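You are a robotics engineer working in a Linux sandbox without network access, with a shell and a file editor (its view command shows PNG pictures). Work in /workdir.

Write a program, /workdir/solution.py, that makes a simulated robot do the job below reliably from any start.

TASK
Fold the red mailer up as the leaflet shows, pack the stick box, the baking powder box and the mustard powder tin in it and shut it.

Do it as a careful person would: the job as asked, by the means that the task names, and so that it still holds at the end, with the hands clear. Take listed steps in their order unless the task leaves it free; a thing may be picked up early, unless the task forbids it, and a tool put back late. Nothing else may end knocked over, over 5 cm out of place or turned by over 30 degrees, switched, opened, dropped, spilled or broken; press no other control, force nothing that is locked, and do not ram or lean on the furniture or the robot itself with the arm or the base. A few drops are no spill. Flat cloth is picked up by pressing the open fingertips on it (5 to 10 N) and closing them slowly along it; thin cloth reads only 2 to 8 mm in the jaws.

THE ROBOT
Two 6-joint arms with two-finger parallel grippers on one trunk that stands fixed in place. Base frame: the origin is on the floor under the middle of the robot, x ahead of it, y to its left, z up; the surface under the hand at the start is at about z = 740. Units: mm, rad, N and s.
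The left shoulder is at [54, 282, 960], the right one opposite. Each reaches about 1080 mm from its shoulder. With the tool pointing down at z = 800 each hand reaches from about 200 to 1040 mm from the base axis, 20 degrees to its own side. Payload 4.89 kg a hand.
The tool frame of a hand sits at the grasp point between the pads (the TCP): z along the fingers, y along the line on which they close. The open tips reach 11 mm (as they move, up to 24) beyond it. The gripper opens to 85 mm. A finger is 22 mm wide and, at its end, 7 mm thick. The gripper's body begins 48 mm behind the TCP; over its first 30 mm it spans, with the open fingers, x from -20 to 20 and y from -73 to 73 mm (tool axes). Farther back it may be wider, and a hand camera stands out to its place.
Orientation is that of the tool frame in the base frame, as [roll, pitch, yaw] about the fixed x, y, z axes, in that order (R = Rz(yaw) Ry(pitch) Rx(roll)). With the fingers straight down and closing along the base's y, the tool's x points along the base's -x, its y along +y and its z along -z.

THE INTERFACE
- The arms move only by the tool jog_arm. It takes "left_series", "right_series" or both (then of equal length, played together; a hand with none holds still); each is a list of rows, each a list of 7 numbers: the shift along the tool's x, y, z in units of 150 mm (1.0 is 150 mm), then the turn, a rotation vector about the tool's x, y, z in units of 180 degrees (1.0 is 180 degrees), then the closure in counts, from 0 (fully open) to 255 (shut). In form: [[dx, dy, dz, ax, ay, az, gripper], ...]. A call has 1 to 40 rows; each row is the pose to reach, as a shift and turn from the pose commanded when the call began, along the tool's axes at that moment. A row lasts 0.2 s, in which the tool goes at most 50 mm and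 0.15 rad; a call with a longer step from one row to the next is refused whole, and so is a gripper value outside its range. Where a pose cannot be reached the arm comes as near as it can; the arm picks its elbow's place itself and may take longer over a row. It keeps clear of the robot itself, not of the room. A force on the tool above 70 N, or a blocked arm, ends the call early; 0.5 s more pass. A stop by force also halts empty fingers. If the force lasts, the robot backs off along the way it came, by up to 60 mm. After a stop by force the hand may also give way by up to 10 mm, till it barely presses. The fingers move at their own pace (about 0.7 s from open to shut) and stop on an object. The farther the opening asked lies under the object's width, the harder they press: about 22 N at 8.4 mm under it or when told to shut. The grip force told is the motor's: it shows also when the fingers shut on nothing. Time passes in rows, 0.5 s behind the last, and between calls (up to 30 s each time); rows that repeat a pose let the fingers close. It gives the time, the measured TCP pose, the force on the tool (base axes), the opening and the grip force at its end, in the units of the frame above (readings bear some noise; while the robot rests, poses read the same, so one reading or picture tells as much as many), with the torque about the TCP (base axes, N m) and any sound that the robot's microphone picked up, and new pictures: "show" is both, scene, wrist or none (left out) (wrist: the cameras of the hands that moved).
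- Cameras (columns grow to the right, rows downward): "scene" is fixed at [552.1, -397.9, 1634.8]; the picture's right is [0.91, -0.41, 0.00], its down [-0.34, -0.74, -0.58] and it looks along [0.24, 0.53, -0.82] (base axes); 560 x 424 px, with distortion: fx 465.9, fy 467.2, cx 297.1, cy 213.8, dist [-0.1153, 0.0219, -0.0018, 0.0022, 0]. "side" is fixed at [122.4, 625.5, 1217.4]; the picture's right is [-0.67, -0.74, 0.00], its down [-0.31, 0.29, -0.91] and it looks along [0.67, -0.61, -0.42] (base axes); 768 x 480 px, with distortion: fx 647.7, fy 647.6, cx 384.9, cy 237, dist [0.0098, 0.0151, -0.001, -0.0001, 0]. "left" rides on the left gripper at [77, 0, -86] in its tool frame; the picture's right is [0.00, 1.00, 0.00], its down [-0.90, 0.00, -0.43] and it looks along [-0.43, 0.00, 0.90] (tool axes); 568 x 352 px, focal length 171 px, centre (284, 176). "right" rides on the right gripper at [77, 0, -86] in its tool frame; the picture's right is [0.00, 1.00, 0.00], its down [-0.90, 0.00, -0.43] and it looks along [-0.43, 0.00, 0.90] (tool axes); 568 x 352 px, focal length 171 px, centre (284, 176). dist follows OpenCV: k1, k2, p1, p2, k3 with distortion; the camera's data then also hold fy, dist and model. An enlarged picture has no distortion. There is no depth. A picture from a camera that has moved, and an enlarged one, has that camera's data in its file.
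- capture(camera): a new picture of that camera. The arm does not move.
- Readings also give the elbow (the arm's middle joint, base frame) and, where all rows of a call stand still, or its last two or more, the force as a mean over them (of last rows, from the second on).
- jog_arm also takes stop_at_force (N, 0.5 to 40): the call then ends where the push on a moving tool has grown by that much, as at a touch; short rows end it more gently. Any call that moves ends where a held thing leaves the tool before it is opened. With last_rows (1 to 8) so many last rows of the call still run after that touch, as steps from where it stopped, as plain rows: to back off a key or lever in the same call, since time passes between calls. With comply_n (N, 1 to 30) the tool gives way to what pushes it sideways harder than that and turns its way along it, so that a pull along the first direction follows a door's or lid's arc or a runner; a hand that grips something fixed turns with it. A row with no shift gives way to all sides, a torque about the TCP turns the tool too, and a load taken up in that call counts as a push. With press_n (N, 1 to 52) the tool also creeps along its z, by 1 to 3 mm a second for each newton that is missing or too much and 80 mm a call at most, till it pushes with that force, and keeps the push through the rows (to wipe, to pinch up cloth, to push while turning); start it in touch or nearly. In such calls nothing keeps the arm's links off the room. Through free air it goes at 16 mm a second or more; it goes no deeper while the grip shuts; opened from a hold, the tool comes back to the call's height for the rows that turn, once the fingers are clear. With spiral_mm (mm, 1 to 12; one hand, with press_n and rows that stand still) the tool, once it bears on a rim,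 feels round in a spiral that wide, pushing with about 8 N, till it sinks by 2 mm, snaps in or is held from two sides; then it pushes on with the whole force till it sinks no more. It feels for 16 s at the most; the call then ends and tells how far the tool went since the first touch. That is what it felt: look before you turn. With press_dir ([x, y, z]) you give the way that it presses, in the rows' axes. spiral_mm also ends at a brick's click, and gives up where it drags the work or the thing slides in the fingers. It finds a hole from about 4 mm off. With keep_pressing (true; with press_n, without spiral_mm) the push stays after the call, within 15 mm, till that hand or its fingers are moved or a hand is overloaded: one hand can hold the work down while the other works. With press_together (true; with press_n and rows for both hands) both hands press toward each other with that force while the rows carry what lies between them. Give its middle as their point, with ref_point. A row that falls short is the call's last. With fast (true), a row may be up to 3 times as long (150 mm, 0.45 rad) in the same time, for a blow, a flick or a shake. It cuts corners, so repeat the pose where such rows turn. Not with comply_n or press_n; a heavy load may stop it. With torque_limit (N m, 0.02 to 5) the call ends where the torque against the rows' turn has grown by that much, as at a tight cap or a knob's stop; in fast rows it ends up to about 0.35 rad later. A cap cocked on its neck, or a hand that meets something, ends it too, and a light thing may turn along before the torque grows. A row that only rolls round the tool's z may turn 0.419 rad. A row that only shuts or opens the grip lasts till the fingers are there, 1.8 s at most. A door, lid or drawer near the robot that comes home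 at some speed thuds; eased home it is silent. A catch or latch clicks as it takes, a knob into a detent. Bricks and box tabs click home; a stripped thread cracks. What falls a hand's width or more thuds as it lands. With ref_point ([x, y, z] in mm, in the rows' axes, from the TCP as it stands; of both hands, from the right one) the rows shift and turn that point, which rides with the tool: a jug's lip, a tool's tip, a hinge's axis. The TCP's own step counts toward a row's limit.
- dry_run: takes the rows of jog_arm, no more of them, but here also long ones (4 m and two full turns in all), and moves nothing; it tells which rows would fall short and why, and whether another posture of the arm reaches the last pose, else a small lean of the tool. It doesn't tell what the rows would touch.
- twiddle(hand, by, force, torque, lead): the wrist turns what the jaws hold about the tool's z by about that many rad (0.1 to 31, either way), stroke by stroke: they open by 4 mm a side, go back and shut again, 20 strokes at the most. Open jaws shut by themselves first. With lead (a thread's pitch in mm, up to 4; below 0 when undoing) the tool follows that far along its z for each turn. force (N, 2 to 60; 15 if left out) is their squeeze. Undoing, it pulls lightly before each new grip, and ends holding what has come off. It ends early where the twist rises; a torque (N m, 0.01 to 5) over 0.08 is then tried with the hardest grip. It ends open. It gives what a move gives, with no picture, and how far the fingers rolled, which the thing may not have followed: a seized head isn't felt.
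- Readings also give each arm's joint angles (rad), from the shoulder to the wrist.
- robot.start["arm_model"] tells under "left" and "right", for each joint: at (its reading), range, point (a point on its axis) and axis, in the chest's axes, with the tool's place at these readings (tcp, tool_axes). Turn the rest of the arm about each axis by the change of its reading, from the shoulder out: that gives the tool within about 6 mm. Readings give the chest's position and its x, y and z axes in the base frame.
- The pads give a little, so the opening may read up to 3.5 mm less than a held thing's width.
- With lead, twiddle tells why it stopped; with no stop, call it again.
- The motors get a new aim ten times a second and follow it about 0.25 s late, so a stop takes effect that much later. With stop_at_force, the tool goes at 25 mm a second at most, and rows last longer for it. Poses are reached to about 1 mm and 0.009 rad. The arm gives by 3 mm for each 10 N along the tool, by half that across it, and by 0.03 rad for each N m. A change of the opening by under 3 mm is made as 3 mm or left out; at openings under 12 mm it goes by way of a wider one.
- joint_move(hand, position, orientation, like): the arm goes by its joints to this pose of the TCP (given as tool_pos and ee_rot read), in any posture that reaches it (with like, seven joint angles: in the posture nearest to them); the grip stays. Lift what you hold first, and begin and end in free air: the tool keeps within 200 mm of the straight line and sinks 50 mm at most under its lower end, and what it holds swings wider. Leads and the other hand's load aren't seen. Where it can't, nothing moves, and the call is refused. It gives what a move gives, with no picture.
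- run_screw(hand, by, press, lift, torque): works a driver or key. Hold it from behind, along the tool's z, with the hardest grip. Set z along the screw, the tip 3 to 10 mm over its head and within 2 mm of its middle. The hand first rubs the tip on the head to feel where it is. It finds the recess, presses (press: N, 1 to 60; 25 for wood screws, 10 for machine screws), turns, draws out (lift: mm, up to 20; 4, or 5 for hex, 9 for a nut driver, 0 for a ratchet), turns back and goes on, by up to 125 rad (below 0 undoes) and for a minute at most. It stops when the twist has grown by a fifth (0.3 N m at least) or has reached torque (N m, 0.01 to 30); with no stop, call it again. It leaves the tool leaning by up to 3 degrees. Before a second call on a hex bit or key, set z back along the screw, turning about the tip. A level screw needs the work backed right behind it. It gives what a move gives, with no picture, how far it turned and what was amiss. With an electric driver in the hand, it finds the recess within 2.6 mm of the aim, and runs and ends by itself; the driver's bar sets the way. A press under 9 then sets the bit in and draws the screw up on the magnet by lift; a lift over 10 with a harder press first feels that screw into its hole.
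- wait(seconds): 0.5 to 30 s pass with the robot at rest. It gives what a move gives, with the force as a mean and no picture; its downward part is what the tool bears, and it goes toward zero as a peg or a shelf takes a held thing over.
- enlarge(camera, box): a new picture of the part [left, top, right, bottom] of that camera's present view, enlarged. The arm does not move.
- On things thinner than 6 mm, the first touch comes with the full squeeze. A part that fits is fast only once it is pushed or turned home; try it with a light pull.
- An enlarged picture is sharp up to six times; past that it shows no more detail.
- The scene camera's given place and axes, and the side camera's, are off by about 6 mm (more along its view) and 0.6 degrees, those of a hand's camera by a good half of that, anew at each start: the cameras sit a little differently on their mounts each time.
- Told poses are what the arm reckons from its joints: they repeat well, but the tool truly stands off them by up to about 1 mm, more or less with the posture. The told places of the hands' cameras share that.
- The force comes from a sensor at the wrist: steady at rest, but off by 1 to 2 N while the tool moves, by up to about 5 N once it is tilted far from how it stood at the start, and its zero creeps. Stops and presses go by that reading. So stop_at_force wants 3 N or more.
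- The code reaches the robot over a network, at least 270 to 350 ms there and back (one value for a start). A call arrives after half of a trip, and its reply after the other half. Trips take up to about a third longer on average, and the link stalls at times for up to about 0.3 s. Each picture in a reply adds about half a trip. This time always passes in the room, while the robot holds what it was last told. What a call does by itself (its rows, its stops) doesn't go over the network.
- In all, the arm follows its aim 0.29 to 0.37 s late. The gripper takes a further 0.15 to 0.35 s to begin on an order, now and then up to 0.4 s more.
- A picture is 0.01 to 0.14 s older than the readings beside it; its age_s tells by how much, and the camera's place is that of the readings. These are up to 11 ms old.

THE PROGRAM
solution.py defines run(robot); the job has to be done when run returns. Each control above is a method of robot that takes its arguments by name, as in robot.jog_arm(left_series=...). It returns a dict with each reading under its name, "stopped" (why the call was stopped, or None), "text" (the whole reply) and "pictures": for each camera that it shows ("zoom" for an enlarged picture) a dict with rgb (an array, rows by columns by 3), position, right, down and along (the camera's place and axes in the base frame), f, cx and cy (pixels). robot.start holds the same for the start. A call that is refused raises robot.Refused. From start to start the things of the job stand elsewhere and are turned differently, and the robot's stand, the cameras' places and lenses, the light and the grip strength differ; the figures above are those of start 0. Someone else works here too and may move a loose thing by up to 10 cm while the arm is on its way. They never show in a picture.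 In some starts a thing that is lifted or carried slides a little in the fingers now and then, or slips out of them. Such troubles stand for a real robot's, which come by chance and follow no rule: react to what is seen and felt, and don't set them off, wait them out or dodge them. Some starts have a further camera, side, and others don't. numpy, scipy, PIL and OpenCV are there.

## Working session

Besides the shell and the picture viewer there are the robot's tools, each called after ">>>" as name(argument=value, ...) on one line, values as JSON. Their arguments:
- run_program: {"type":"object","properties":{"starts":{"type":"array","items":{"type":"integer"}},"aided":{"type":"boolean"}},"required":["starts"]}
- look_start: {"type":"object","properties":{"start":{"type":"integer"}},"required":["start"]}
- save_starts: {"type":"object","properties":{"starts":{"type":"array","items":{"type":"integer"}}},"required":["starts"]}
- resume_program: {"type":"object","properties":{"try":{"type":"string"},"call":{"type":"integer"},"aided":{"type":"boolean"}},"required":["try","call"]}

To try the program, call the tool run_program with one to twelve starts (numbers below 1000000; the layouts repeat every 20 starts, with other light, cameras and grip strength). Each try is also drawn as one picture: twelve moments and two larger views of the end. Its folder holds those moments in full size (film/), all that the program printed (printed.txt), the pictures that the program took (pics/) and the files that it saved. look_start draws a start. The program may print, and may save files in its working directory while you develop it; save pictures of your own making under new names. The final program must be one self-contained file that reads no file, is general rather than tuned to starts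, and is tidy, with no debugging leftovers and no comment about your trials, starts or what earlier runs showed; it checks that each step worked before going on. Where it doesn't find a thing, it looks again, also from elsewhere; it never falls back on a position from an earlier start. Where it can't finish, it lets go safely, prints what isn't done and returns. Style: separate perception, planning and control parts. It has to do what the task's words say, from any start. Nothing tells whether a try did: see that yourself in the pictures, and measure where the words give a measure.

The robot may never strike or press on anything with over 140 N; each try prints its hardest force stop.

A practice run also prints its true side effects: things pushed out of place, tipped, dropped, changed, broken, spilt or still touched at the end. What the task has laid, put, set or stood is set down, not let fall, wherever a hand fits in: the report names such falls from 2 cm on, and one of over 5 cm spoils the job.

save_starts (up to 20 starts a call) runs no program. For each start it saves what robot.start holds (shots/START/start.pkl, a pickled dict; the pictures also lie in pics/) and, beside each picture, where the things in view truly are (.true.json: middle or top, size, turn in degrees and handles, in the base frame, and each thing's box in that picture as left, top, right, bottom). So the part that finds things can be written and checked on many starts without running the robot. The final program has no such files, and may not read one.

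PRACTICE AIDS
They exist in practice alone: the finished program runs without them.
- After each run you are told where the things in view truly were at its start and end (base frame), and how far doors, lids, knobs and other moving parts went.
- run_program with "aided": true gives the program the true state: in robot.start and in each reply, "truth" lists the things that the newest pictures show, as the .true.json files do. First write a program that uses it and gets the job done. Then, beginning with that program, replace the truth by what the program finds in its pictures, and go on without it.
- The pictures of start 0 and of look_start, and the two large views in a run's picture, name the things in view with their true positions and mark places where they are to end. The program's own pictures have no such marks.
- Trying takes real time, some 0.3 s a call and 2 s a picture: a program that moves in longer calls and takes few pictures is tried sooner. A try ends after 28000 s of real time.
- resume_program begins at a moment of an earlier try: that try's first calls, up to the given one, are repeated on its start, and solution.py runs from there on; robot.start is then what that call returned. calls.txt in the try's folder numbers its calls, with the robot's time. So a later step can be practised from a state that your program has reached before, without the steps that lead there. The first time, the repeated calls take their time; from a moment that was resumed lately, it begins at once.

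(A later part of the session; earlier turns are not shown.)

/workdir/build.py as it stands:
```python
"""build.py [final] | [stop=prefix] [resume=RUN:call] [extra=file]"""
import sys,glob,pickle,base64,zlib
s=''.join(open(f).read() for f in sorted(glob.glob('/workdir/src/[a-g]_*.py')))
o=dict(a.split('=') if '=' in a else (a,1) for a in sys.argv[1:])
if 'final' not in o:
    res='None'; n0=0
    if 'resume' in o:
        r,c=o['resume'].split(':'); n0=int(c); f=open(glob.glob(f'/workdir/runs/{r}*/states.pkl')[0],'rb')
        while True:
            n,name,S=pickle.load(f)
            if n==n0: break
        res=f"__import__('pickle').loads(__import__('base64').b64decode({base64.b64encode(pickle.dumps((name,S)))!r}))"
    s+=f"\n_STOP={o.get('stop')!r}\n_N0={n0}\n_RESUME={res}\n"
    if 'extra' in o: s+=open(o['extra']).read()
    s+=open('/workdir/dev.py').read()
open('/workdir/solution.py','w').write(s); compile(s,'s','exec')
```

>>> run_program(starts=[9,1,3,4,14,7], aided=true)

```text
start 9: the program ran to its end; ended at 965 s after 363 calls; force stops 0; side effects: none; picture: runs/106_start9/film.png
truly, at the start (base frame, mm): red mailer middle [562.0, -135.0, 741.0], turned -78.0 degrees; stick box middle [509.0, 247.0, 749.0], turned 169.0 degrees; red mailer inside top [566.0, -134.0, 743.0], turned -78.0 degrees; baking powder box middle [665.0, -482.0, 749.0], turned -24.0 degrees; mustard powder tin middle [757.0, -362.0, 749.0], turned 171.0 degrees; red mailer right front ear middle [499.0, -270.0, 741.0], turned to -0.0 degrees (shut 90.0, open 0.0); red mailer left inner wall middle [521.0, 66.0, 741.0], turned to 0.0 degrees (shut 90.0, open 0.0); red mailer right inner wall middle [603.0, -336.0, 741.0], turned to 0.0 degrees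 (shut 90.0, open 0.0); red mailer right wall top middle [596.0, -300.0, 741.0], turned to 0.0 degrees (shut 90.0, open 0.0); red mailer left wall top middle [528.0, 31.0, 741.0], turned to 0.0 degrees (shut 90.0, open 0.0); red mailer right outer wall middle [588.0, -264.0, 741.0], turned to -0.0 degrees (shut 90.0, open 0.0); red mailer left outer wall middle [536.0, -5.0, 741.0], turned to -0.0 degrees (shut 90.0, open 0.0); red mailer left back ear middle [625.0, 1.0, 741.0], turned to 0.0 degrees (shut 90.0, open 0.0); red mailer left front ear middle [451.0, -35.0, 741.0], turned to -0.0 degrees (shut 90.0, open 0.0); red mailer left lid wing middle [714.0, 11.0, 741.0], turned to 0.0 degrees (shut 90.0, open 0.0); red mailer front wall middle [474.0, -153.0, 741.0], turned to 0.0 degrees (shut 90.0, open 0.0)
truly, at the end (base frame, mm): red mailer middle [550.0, 4.0, 741.0], turned -88.0 degrees; stick box middle [504.0, 327.0, 749.0], turned -180.0 degrees; red mailer inside top [554.0, 4.0, 743.0], turned -88.0 degrees; baking powder box middle [665.0, -482.0, 749.0], turned -24.0 degrees; mustard powder tin middle [783.0, -433.0, 749.0], turned -179.0 degrees; red mailer right wall top middle [553.0, -91.0, 808.0], turned to 92.8 degrees (shut 90.0, open 0.0); red mailer right front ear middle [522.0, -92.0, 774.0], turned to 89.5 degrees (shut 90.0, open 0.0); red mailer right outer wall middle [554.0, -94.0, 775.0], turned to 89.6 degrees (shut 90.0, open 0.0); red mailer right inner wall middle [553.0, -87.0, 775.0], turned to 86.6 degrees (shut 90.0, open 0.0); red mailer right back ear middle [585.0, -90.0, 774.0], turned to 89.5 degrees (shut 90.0, open 0.0); red mailer right lid wing middle [606.0, -104.0, 864.0], turned to 18.2 degrees (shut 90.0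, open 0.0); red mailer front wall middle [493.0, 2.0, 775.0], turned to 89.4 degrees (shut 90.0, open 0.0); red mailer lid middle [610.0, 6.0, 863.0], turned to -1.8 degrees (shut 90.0, open 0.0); red mailer back wall middle [607.0, 6.0, 775.0], turned to 89.4 degrees (shut 90.0, open 0.0); red mailer left lid wing middle [606.0, 118.0, 863.0], turned to -1.2 degrees (shut 90.0, open 0.0); red mailer tuck flap middle [613.0, 7.0, 948.0], turned to 0.1 degrees (shut 90.0, open 0.0)
truly, parts that move: red mailer right front ear turns from 90 (shut) to 0 (open) degrees: -0 at the start, -13.8 to 163.2 on the way, 89.5 at the end; red mailer left inner wall turns from 90 (shut) to 0 (open) degrees: 0 at the start, 0 to 136.5 on the way, 86.2 at the end; red mailer right inner wall turns from 90 (shut) to 0 (open) degrees: 0 at the start, 0 to 138.1 on the way, 86.6 at the end; red mailer right wall top turns from 90 (shut) to 0 (open) degrees: 0 at the start, -2.2 to 93.9 on the way, 92.8 at the end; red mailer left wall top turns from 90 (shut) to 0 (open) degrees: 0 at the start, -2.3 to 94.2 on the way, 93.1 at the end; red mailer right outer wall turns from 90 (shut) to 0 (open) degrees: -0 at the start, -0 to 91.3 on the way, 89.6 at the end; red mailer left outer wall turns from 90 (shut) to 0 (open) degrees: -0 at the start, -0 to 90.5 on the way, 89.6 at the end; red mailer left back ear turns from 90 (shut) to 0 (open) degrees: 0 at the start, -16.3 to 159.4 on the way, 89.5 at the end
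variant ('front ear', 1)
fold the side walls: the fingers find no hold on the ears

start 1: the program ran to its end; ended at 980 s after 377 calls; force stops 0; side effects: none; picture: runs/106_start1/film.png
truly, at the start (base frame, mm): red mailer middle [507.0, 129.0, 741.0], turned -93.0 degrees; stick box middle [669.0, 334.0, 749.0], turned -110.0 degrees; red mailer inside top [511.0, 129.0, 743.0], turned -93.0 degrees; baking powder box middle [622.0, -176.0, 749.0], turned 2.0 degrees; mustard powder tin middle [499.0, -178.0, 749.0], turned 60.0 degrees; red mailer left back ear middle [602.0, 244.0, 741.0], turned to 0.0 degrees (shut 90.0, open 0.0); red mailer left lid wing middle [691.0, 231.0, 741.0], turned to 0.0 degrees (shut 90.0, open 0.0); red mailer left wall top middle [516.0, 298.0, 741.0], turned to 0.0 degrees (shut 90.0, open 0.0); red mailer left outer wall middle [514.0, 261.0, 741.0], turned to -0.0 degrees (shut 90.0, open 0.0); red mailer left inner wall middle [518.0, 334.0, 741.0], turned to 0.0 degrees (shut 90.0, open 0.0); red mailer right inner wall middle [495.0, -75.0, 741.0], turned to 0.0 degrees (shut 90.0, open 0.0); red mailer back wall middle [597.0, 124.0, 741.0], turned to -0.0 degrees (shut 90.0, open 0.0); red mailer right lid wing middle [679.0, 8.0, 741.0], turned to 0.0 degrees (shut 90.0, open 0.0); red mailer lid middle [685.0, 119.0, 741.0], turned to -0.0 degrees (shut 90.0, open 0.0); red mailer right back ear middle [589.0, 5.0, 741.0], turned to 0.0 degrees (shut 90.0, open 0.0); red mailer right wall top middle [497.0, -39.0, 741.0], turned to 0.0 degrees (shut 90.0, open 0.0)
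truly, at the end (base frame, mm): red mailer middle [522.0, -2.0, 741.0], turned -86.0 degrees; stick box middle [659.0, 417.0, 749.0], turned -180.0 degrees; red mailer inside top [526.0, -2.0, 743.0], turned -86.0 degrees; baking powder box middle [618.0, -333.0, 749.0], turned 0.0 degrees; mustard powder tin middle [499.0, -333.0, 749.0], turned 38.0 degrees; red mailer right wall top middle [528.0, -97.0, 808.0], turned to 92.8 degrees (shut 90.0, open 0.0); red mailer right front ear middle [496.0, -99.0, 774.0], turned to 89.5 degrees (shut 90.0, open 0.0); red mailer right outer wall middle [528.0, -100.0, 775.0], turned to 89.6 degrees (shut 90.0, open 0.0); red mailer right inner wall middle [528.0, -93.0, 775.0], turned to 86.6 degrees (shut 90.0, open 0.0); red mailer right back ear middle [559.0, -95.0, 774.0], turned to 89.5 degrees (shut 90.0, open 0.0); red mailer right lid wing middle [576.0, -107.0, 864.0], turned to 30.2 degrees (shut 90.0, open 0.0); red mailer front wall middle [465.0, -5.0, 775.0], turned to 89.4 degrees (shut 90.0, open 0.0); red mailer lid middle [581.0, 2.0, 863.0], turned to -2.1 degrees (shut 90.0, open 0.0); red mailer back wall middle [578.0, 2.0, 775.0], turned to 89.3 degrees (shut 90.0, open 0.0); red mailer left lid wing middle [575.0, 114.0, 863.0], turned to -1.2 degrees (shut 90.0, open 0.0); red mailer tuck flap middle [585.0, 2.0, 948.0], turned to 0.1 degrees (shut 90.0, open 0.0)
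truly, parts that move: red mailer left back ear turns from 90 (shut) to 0 (open) degrees: 0 at the start, -16.5 to 160.2 on the way, 89.5 at the end; red mailer left lid wing turns from 90 (shut) to 0 (open) degrees: 0 at the start, -2 to 0.1 on the way, -1.2 at the end; red mailer left wall top turns from 90 (shut) to 0 (open) degrees: 0 at the start, -2.2 to 93.9 on the way, 92.8 at the end; red mailer left outer wall turns from 90 (shut) to 0 (open) degrees: -0 at the start, -0 to 90.4 on the way, 89.6 at the end; red mailer left inner wall turns from 90 (shut) to 0 (open) degrees: 0 at the start, 0 to 136.3 on the way, 86.5 at the end; red mailer right inner wall turns from 90 (shut) to 0 (open) degrees: 0 at the start, 0 to 135.7 on the way, 86.6 at the end; red mailer back wall turns from 90 (shut) to 0 (open) degrees: -0 at the start, -0.1 to 146.3 on the way, 89.3 at the end; red mailer right lid wing turns from 90 (shut) to 0 (open) degrees: 0 at the start, 0 to 106.8 on the way, 30.2 at the end
variant ('back ear', 1)
fold the side walls: the fingers missed the doubled wall

start 3: the program ran to its end; ended at 950 s after 362 calls; force stops 0; side effects: none; picture: runs/106_start3/film.png
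truly, at the start (base frame, mm): red mailer middle [589.0, -41.0, 741.0], turned -79.0 degrees; stick box middle [727.0, 240.0, 749.0], turned 179.0 degrees; red mailer inside top [593.0, -40.0, 743.0], turned -79.0 degrees; baking powder box middle [676.0, -363.0, 749.0], turned -67.0 degrees; mustard powder tin middle [510.0, -275.0, 749.0], turned 58.0 degrees; red mailer right inner wall middle [627.0, -243.0, 741.0], turned to 0.0 degrees (shut 90.0, open 0.0); red mailer left inner wall middle [550.0, 160.0, 741.0], turned to 0.0 degrees (shut 90.0, open 0.0); red mailer right front ear middle [524.0, -176.0, 741.0], turned to -0.0 degrees (shut 90.0, open 0.0); red mailer left back ear middle [653.0, 94.0, 741.0], turned to 0.0 degrees (shut 90.0, open 0.0); red mailer right wall top middle [621.0, -207.0, 741.0], turned to 0.0 degrees (shut 90.0, open 0.0); red mailer left wall top middle [557.0, 125.0, 741.0], turned to 0.0 degrees (shut 90.0, open 0.0); red mailer left lid wing middle [743.0, 102.0, 741.0], turned to 0.0 degrees (shut 90.0, open 0.0); red mailer left outer wall middle [564.0, 89.0, 741.0], turned to -0.0 degrees (shut 90.0, open 0.0); red mailer right outer wall middle [614.0, -171.0, 741.0], turned to -0.0 degrees (shut 90.0, open 0.0); red mailer left front ear middle [479.0, 60.0, 741.0], turned to -0.0 degrees (shut 90.0, open 0.0); red mailer right back ear middle [698.0, -142.0, 741.0], turned to 0.0 degrees (shut 90.0, open 0.0)
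truly, at the end (base frame, mm): red mailer middle [601.0, 6.0, 741.0], turned -88.0 degrees; stick box middle [735.0, 326.0, 749.0], turned 180.0 degrees; red mailer inside top [605.0, 6.0, 743.0], turned -88.0 degrees; baking powder box middle [676.0, -363.0, 749.0], turned -67.0 degrees; mustard powder tin middle [515.0, -343.0, 749.0], turned 43.0 degrees; red mailer right wall top middle [604.0, -89.0, 808.0], turned to 92.9 degrees (shut 90.0, open 0.0); red mailer right front ear middle [572.0, -90.0, 774.0], turned to 89.5 degrees (shut 90.0, open 0.0); red mailer right outer wall middle [604.0, -92.0, 775.0], turned to 89.6 degrees (shut 90.0, open 0.0); red mailer right inner wall middle [604.0, -85.0, 775.0], turned to 86.5 degrees (shut 90.0, open 0.0); red mailer right back ear middle [635.0, -88.0, 774.0], turned to 89.5 degrees (shut 90.0, open 0.0); red mailer right lid wing middle [657.0, -103.0, 864.0], turned to 16.8 degrees (shut 90.0, open 0.0); red mailer front wall middle [544.0, 5.0, 775.0], turned to 89.3 degrees (shut 90.0, open 0.0); red mailer lid middle [660.0, 8.0, 863.0], turned to -1.8 degrees (shut 90.0, open 0.0); red mailer back wall middle [658.0, 8.0, 775.0], turned to 89.3 degrees (shut 90.0, open 0.0); red mailer left lid wing middle [657.0, 120.0, 863.0], turned to -1.2 degrees (shut 90.0, open 0.0); red mailer tuck flap middle [664.0, 8.0, 948.0], turned to 0.1 degrees (shut 90.0, open 0.0)
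truly, parts that move: red mailer right inner wall turns from 90 (shut) to 0 (open) degrees: 0 at the start, 0 to 136.6 on the way, 86.5 at the end; red mailer left inner wall turns from 90 (shut) to 0 (open) degrees: 0 at the start, 0 to 137.2 on the way, 86.3 at the end; red mailer right front ear turns from 90 (shut) to 0 (open) degrees: -0 at the start, -11.8 to 163.5 on the way, 89.5 at the end; red mailer left back ear turns from 90 (shut) to 0 (open) degrees: 0 at the start, -16 to 162.2 on the way, 89.5 at the end; red mailer right wall top turns from 90 (shut) to 0 (open) degrees: 0 at the start, -2.2 to 94.1 on the way, 92.9 at the end; red mailer left wall top turns from 90 (shut) to 0 (open) degrees: 0 at the start, -2.2 to 94.1 on the way, 93.1 at the end; red mailer left lid wing turns from 90 (shut) to 0 (open) degrees: 0 at the start, -2.5 to 0.1 on the way, -1.2 at the end; red mailer left outer wall turns from 90 (shut) to 0 (open) degrees: -0 at the start, -0 to 90.4 on the way, 89.6 at the end
variant ('front ear', 1)
fold the side walls: the fingers find no hold on the ears

start 4: the program ran to its end; ended at 959 s after 365 calls; force stops 0; side effects: none; picture: runs/106_start4/film.png
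truly, at the start (base frame, mm): red mailer middle [660.0, -72.0, 741.0], turned -61.0 degrees; stick box middle [758.0, 355.0, 749.0], turned 21.0 degrees; red mailer inside top [664.0, -70.0, 743.0], turned -61.0 degrees; baking powder box middle [555.0, -313.0, 749.0], turned 175.0 degrees; mustard powder tin middle [784.0, -423.0, 749.0], turned 146.0 degrees; red mailer left inner wall middle [561.0, 108.0, 741.0], turned to 0.0 degrees (shut 90.0, open 0.0); red mailer left wall top middle [579.0, 76.0, 741.0], turned to 0.0 degrees (shut 90.0, open 0.0); red mailer left outer wall middle [596.0, 44.0, 741.0], turned to -0.0 degrees (shut 90.0, open 0.0); red mailer right inner wall middle [759.0, -252.0, 741.0], turned to 0.0 degrees (shut 90.0, open 0.0); red mailer left front ear middle [525.0, -10.0, 741.0], turned to -0.0 degrees (shut 90.0, open 0.0); red mailer left back ear middle [680.0, 76.0, 741.0], turned to 0.0 degrees (shut 90.0, open 0.0); red mailer right front ear middle [641.0, -220.0, 741.0], turned to -0.0 degrees (shut 90.0, open 0.0); red mailer right wall top middle [742.0, -220.0, 741.0], turned to 0.0 degrees (shut 90.0, open 0.0); red mailer right outer wall middle [724.0, -188.0, 741.0], turned to -0.0 degrees (shut 90.0, open 0.0); red mailer left lid wing middle [762.0, 112.0, 741.0], turned to 0.0 degrees (shut 90.0, open 0.0); red mailer front wall middle [582.0, -115.0, 741.0], turned to 0.0 degrees (shut 90.0, open 0.0)
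truly, at the end (base frame, mm): red mailer middle [597.0, -5.0, 741.0], turned -94.0 degrees; stick box middle [758.0, 355.0, 749.0], turned 21.0 degrees; red mailer inside top [601.0, -5.0, 743.0], turned -94.0 degrees; baking powder box middle [568.0, -365.0, 749.0], turned 180.0 degrees; mustard powder tin middle [784.0, -423.0, 749.0], turned 146.0 degrees; red mailer left wall top middle [604.0, 90.0, 808.0], turned to 92.8 degrees (shut 90.0, open 0.0); red mailer left front ear middle [573.0, 93.0, 774.0], turned to 89.5 degrees (shut 90.0, open 0.0); red mailer left inner wall middle [604.0, 87.0, 775.0], turned to 86.6 degrees (shut 90.0, open 0.0); red mailer left outer wall middle [605.0, 94.0, 775.0], turned to 89.6 degrees (shut 90.0, open 0.0); red mailer left back ear middle [636.0, 88.0, 774.0], turned to 89.5 degrees (shut 90.0, open 0.0); red mailer left lid wing middle [657.0, 102.0, 864.0], turned to 18.1 degrees (shut 90.0, open 0.0); red mailer front wall middle [541.0, 0.0, 775.0], turned to 89.3 degrees (shut 90.0, open 0.0); red mailer lid middle [657.0, -9.0, 863.0], turned to -1.8 degrees (shut 90.0, open 0.0); red mailer back wall middle [654.0, -9.0, 775.0], turned to 89.3 degrees (shut 90.0, open 0.0); red mailer right lid wing middle [649.0, -121.0, 863.0], turned to -1.2 degrees (shut 90.0, open 0.0); red mailer tuck flap middle [661.0, -9.0, 948.0], turned to 0.1 degrees (shut 90.0, open 0.0)
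truly, parts that move: red mailer left inner wall turns from 90 (shut) to 0 (open) degrees: 0 at the start, 0 to 136 on the way, 86.6 at the end; red mailer left wall top turns from 90 (shut) to 0 (open) degrees: 0 at the start, -2.2 to 93.9 on the way, 92.8 at the end; red mailer left outer wall turns from 90 (shut) to 0 (open) degrees: -0 at the start, -0 to 90.5 on the way, 89.6 at the end; red mailer right inner wall turns from 90 (shut) to 0 (open) degrees: 0 at the start, 0 to 136.8 on the way, 86 at the end; red mailer left front ear turns from 90 (shut) to 0 (open) degrees: -0 at the start, -12.1 to 160.9 on the way, 89.5 at the end; red mailer left back ear turns from 90 (shut) to 0 (open) degrees: 0 at the start, -16.1 to 159.4 on the way, 89.5 at the end; red mailer right front ear turns from 90 (shut) to 0 (open) degrees: -0 at the start, -11.9 to 163.8 on the way, 89.5 at the end; red mailer right wall top turns from 90 (shut) to 0 (open) degrees: 0 at the start, -2.2 to 94.4 on the way, 93.3 at the end
variant ('back ear', 1)
fold the side walls: the fingers missed the doubled wall

start 14: the program ran to its end; ended at 979 s after 352 calls; force stops 0; side effects: none; picture: runs/106_start14/film.png
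truly, at the start (base frame, mm): red mailer middle [797.0, -51.0, 741.0], turned 106.0 degrees; stick box middle [818.0, 357.0, 749.0], turned 171.0 degrees; red mailer inside top [794.0, -52.0, 743.0], turned 106.0 degrees; baking powder box middle [817.0, -434.0, 749.0], turned 171.0 degrees; mustard powder tin middle [697.0, -380.0, 749.0], turned 0.0 degrees; red mailer right inner wall middle [742.0, 146.0, 741.0], turned to 0.0 degrees (shut 90.0, open 0.0); red mailer right wall top middle [752.0, 112.0, 741.0], turned to 0.0 degrees (shut 90.0, open 0.0); red mailer right outer wall middle [762.0, 76.0, 741.0], turned to -0.0 degrees (shut 90.0, open 0.0); red mailer left lid wing middle [656.0, -207.0, 741.0], turned to 0.0 degrees (shut 90.0, open 0.0); red mailer right back ear middle [680.0, 41.0, 741.0], turned to 0.0 degrees (shut 90.0, open 0.0); red mailer tuck flap middle [544.0, -122.0, 741.0], turned to -0.0 degrees (shut 90.0, open 0.0); red mailer right front ear middle [850.0, 88.0, 741.0], turned to -0.0 degrees (shut 90.0, open 0.0); red mailer right lid wing middle [595.0, 8.0, 741.0], turned to 0.0 degrees (shut 90.0, open 0.0); red mailer lid middle [626.0, -99.0, 741.0], turned to -0.0 degrees (shut 90.0, open 0.0); red mailer left back ear middle [745.0, -191.0, 741.0], turned to 0.0 degrees (shut 90.0, open 0.0); red mailer back wall middle [711.0, -75.0, 741.0], turned to -0.0 degrees (shut 90.0, open 0.0)
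truly, at the end (base frame, mm): red mailer middle [645.0, 14.0, 741.0], turned -86.0 degrees; stick box middle [818.0, 357.0, 749.0], turned 171.0 degrees; red mailer inside top [649.0, 14.0, 743.0], turned -86.0 degrees; baking powder box middle [817.0, -434.0, 749.0], turned 171.0 degrees; mustard powder tin middle [697.0, -380.0, 749.0], turned 0.0 degrees; red mailer right wall top middle [651.0, -81.0, 808.0], turned to 92.8 degrees (shut 90.0, open 0.0); red mailer right front ear middle [619.0, -83.0, 774.0], turned to 89.5 degrees (shut 90.0, open 0.0); red mailer right outer wall middle [651.0, -84.0, 775.0], turned to 89.6 degrees (shut 90.0, open 0.0); red mailer right inner wall middle [651.0, -77.0, 775.0], turned to 86.6 degrees (shut 90.0, open 0.0); red mailer right back ear middle [683.0, -79.0, 774.0], turned to 89.5 degrees (shut 90.0, open 0.0); red mailer right lid wing middle [705.0, -93.0, 864.0], turned to 17.2 degrees (shut 90.0, open 0.0); red mailer front wall middle [588.0, 10.0, 775.0], turned to 89.3 degrees (shut 90.0, open 0.0); red mailer lid middle [706.0, 18.0, 863.0], turned to -2.9 degrees (shut 90.0, open 0.0); red mailer back wall middle [702.0, 17.0, 775.0], turned to 89.3 degrees (shut 90.0, open 0.0); red mailer left lid wing middle [700.0, 129.0, 863.0], turned to -1.2 degrees (shut 90.0, open 0.0); red mailer tuck flap middle [711.0, 18.0, 948.0], turned to 0.1 degrees (shut 90.0, open 0.0)
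truly, parts that move: red mailer right inner wall turns from 90 (shut) to 0 (open) degrees: 0 at the start, 0 to 137 on the way, 86.6 at the end; red mailer right wall top turns from 90 (shut) to 0 (open) degrees: 0 at the start, -2.2 to 93.9 on the way, 92.8 at the end; red mailer right outer wall turns from 90 (shut) to 0 (open) degrees: -0 at the start, -0 to 91.1 on the way, 89.6 at the end; red mailer left lid wing turns from 90 (shut) to 0 (open) degrees: 0 at the start, -2.5 to 0.1 on the way, -1.2 at the end; red mailer right back ear turns from 90 (shut) to 0 (open) degrees: 0 at the start, -14.4 to 159.5 on the way, 89.5 at the end; red mailer tuck flap turns from 90 (shut) to 0 (open) degrees: -0 at the start, -0 to 0.2 on the way, 0.1 at the end; red mailer right front ear turns from 90 (shut) to 0 (open) degrees: -0 at the start, -11.5 to 163.3 on the way, 89.5 at the end; red mailer right lid wing turns from 90 (shut) to 0 (open) degrees: 0 at the start, 0 to 104.9 on the way, 17.2 at the end
variant ('front ear', 1)
fold the side walls: the fingers find no hold on the ears

start 7: the program ran to its end; ended at 935 s after 356 calls; force stops 0; side effects: none; picture: runs/106_start7/film.png
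truly, at the start (base frame, mm): red mailer middle [715.0, -52.0, 741.0], turned -65.0 degrees; stick box middle [711.0, 428.0, 749.0], turned -174.0 degrees; red mailer inside top [719.0, -51.0, 743.0], turned -65.0 degrees; baking powder box middle [820.0, -403.0, 749.0], turned -70.0 degrees; mustard powder tin middle [622.0, -276.0, 749.0], turned -176.0 degrees; red mailer left inner wall middle [628.0, 133.0, 741.0], turned to 0.0 degrees (shut 90.0, open 0.0); red mailer left wall top middle [643.0, 100.0, 741.0], turned to 0.0 degrees (shut 90.0, open 0.0); red mailer left outer wall middle [659.0, 67.0, 741.0], turned to -0.0 degrees (shut 90.0, open 0.0); red mailer left back ear middle [744.0, 94.0, 741.0], turned to 0.0 degrees (shut 90.0, open 0.0); red mailer left front ear middle [584.0, 18.0, 741.0], turned to -0.0 degrees (shut 90.0, open 0.0); red mailer left lid wing middle [829.0, 125.0, 741.0], turned to 0.0 degrees (shut 90.0, open 0.0); red mailer back wall middle [797.0, -14.0, 741.0], turned to -0.0 degrees (shut 90.0, open 0.0); red mailer right inner wall middle [803.0, -238.0, 741.0], turned to 0.0 degrees (shut 90.0, open 0.0); red mailer right front ear middle [687.0, -199.0, 741.0], turned to -0.0 degrees (shut 90.0, open 0.0); red mailer front wall middle [634.0, -91.0, 741.0], turned to 0.0 degrees (shut 90.0, open 0.0); red mailer right wall top middle [788.0, -205.0, 741.0], turned to 0.0 degrees (shut 90.0, open 0.0)
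truly, at the end (base frame, mm): red mailer middle [642.0, 5.0, 741.0], turned -87.0 degrees; stick box middle [711.0, 428.0, 749.0], turned -174.0 degrees; red mailer inside top [646.0, 6.0, 743.0], turned -87.0 degrees; baking powder box middle [820.0, -403.0, 749.0], turned -70.0 degrees; mustard powder tin middle [616.0, -346.0, 749.0], turned 172.0 degrees; red mailer right wall top middle [646.0, -90.0, 808.0], turned to 93.0 degrees (shut 90.0, open 0.0); red mailer right front ear middle [615.0, -91.0, 774.0], turned to 89.5 degrees (shut 90.0, open 0.0); red mailer right outer wall middle [647.0, -93.0, 775.0], turned to 89.6 degrees (shut 90.0, open 0.0); red mailer right inner wall middle [646.0, -86.0, 775.0], turned to 86.4 degrees (shut 90.0, open 0.0); red mailer right back ear middle [678.0, -88.0, 774.0], turned to 89.5 degrees (shut 90.0, open 0.0); red mailer right lid wing middle [701.0, -103.0, 864.0], turned to 12.7 degrees (shut 90.0, open 0.0); red mailer front wall middle [585.0, 3.0, 775.0], turned to 89.4 degrees (shut 90.0, open 0.0); red mailer lid middle [701.0, 8.0, 863.0], turned to -1.8 degrees (shut 90.0, open 0.0); red mailer back wall middle [698.0, 8.0, 775.0], turned to 89.3 degrees (shut 90.0, open 0.0); red mailer left lid wing middle [696.0, 120.0, 863.0], turned to -1.2 degrees (shut 90.0, open 0.0); red mailer tuck flap middle [705.0, 9.0, 948.0], turned to 0.1 degrees (shut 90.0, open 0.0)
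truly, parts that move: red mailer left inner wall turns from 90 (shut) to 0 (open) degrees: 0 at the start, 0 to 135.1 on the way, 85.8 at the end; red mailer left wall top turns from 90 (shut) to 0 (open) degrees: 0 at the start, -2.2 to 94.7 on the way, 93.5 at the end; red mailer left outer wall turns from 90 (shut) to 0 (open) degrees: -0 at the start, -0 to 90.5 on the way, 89.6 at the end; red mailer left back ear turns from 90 (shut) to 0 (open) degrees: 0 at the start, -14.5 to 157.9 on the way, 89.5 at the end; red mailer left front ear turns from 90 (shut) to 0 (open) degrees: -0 at the start, -10.9 to 164.3 on the way, 89.5 at the end; red mailer left lid wing turns from 90 (shut) to 0 (open) degrees: 0 at the start, -1.8 to 0.2 on the way, -1.2 at the end; red mailer back wall turns from 90 (shut) to 0 (open) degrees: -0 at the start, -0.1 to 146.3 on the way, 89.3 at the end; red mailer right inner wall turns from 90 (shut) to 0 (open) degrees: 0 at the start, 0 to 136.1 on the way, 86.4 at the end
variant ('back ear', 1)
fold the side walls: the fingers find no hold on the ears
```

```bash
cd /workdir && python3 build.py final && cp solution.py final_b.py && python3 - <<'EOF'
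import ast,re
s=open('solution.py').read(); t=ast.parse(s)
names=[n.name for n in ast.walk(t) if isinstance(n,(ast.FunctionDef,ast.ClassDef))]
names+= [x.id for n in t.body if isinstance(n,ast.Assign) for y in n.targets for x in ast.walk(y) if isinstance(x,ast.Name)]
for n in set(names):
    if len(re.findall(r'\b'+n+r'\b',s))<2: print('unused',n)
print(len(s.splitlines()), max(map(len,s.splitlines())))
print([l for l in s.splitlines() if 'print(' in l or 'open(' in l])
EOF
```

```text
2029 139
['                print(f"{name}: {trouble}")', '                    print(f"{name}: {trouble}")', '                    print("Not done:", "; ".join(name for name, _ in STEPS[index:]))', '    print("The mailer is folded, packed and shut.")']
```

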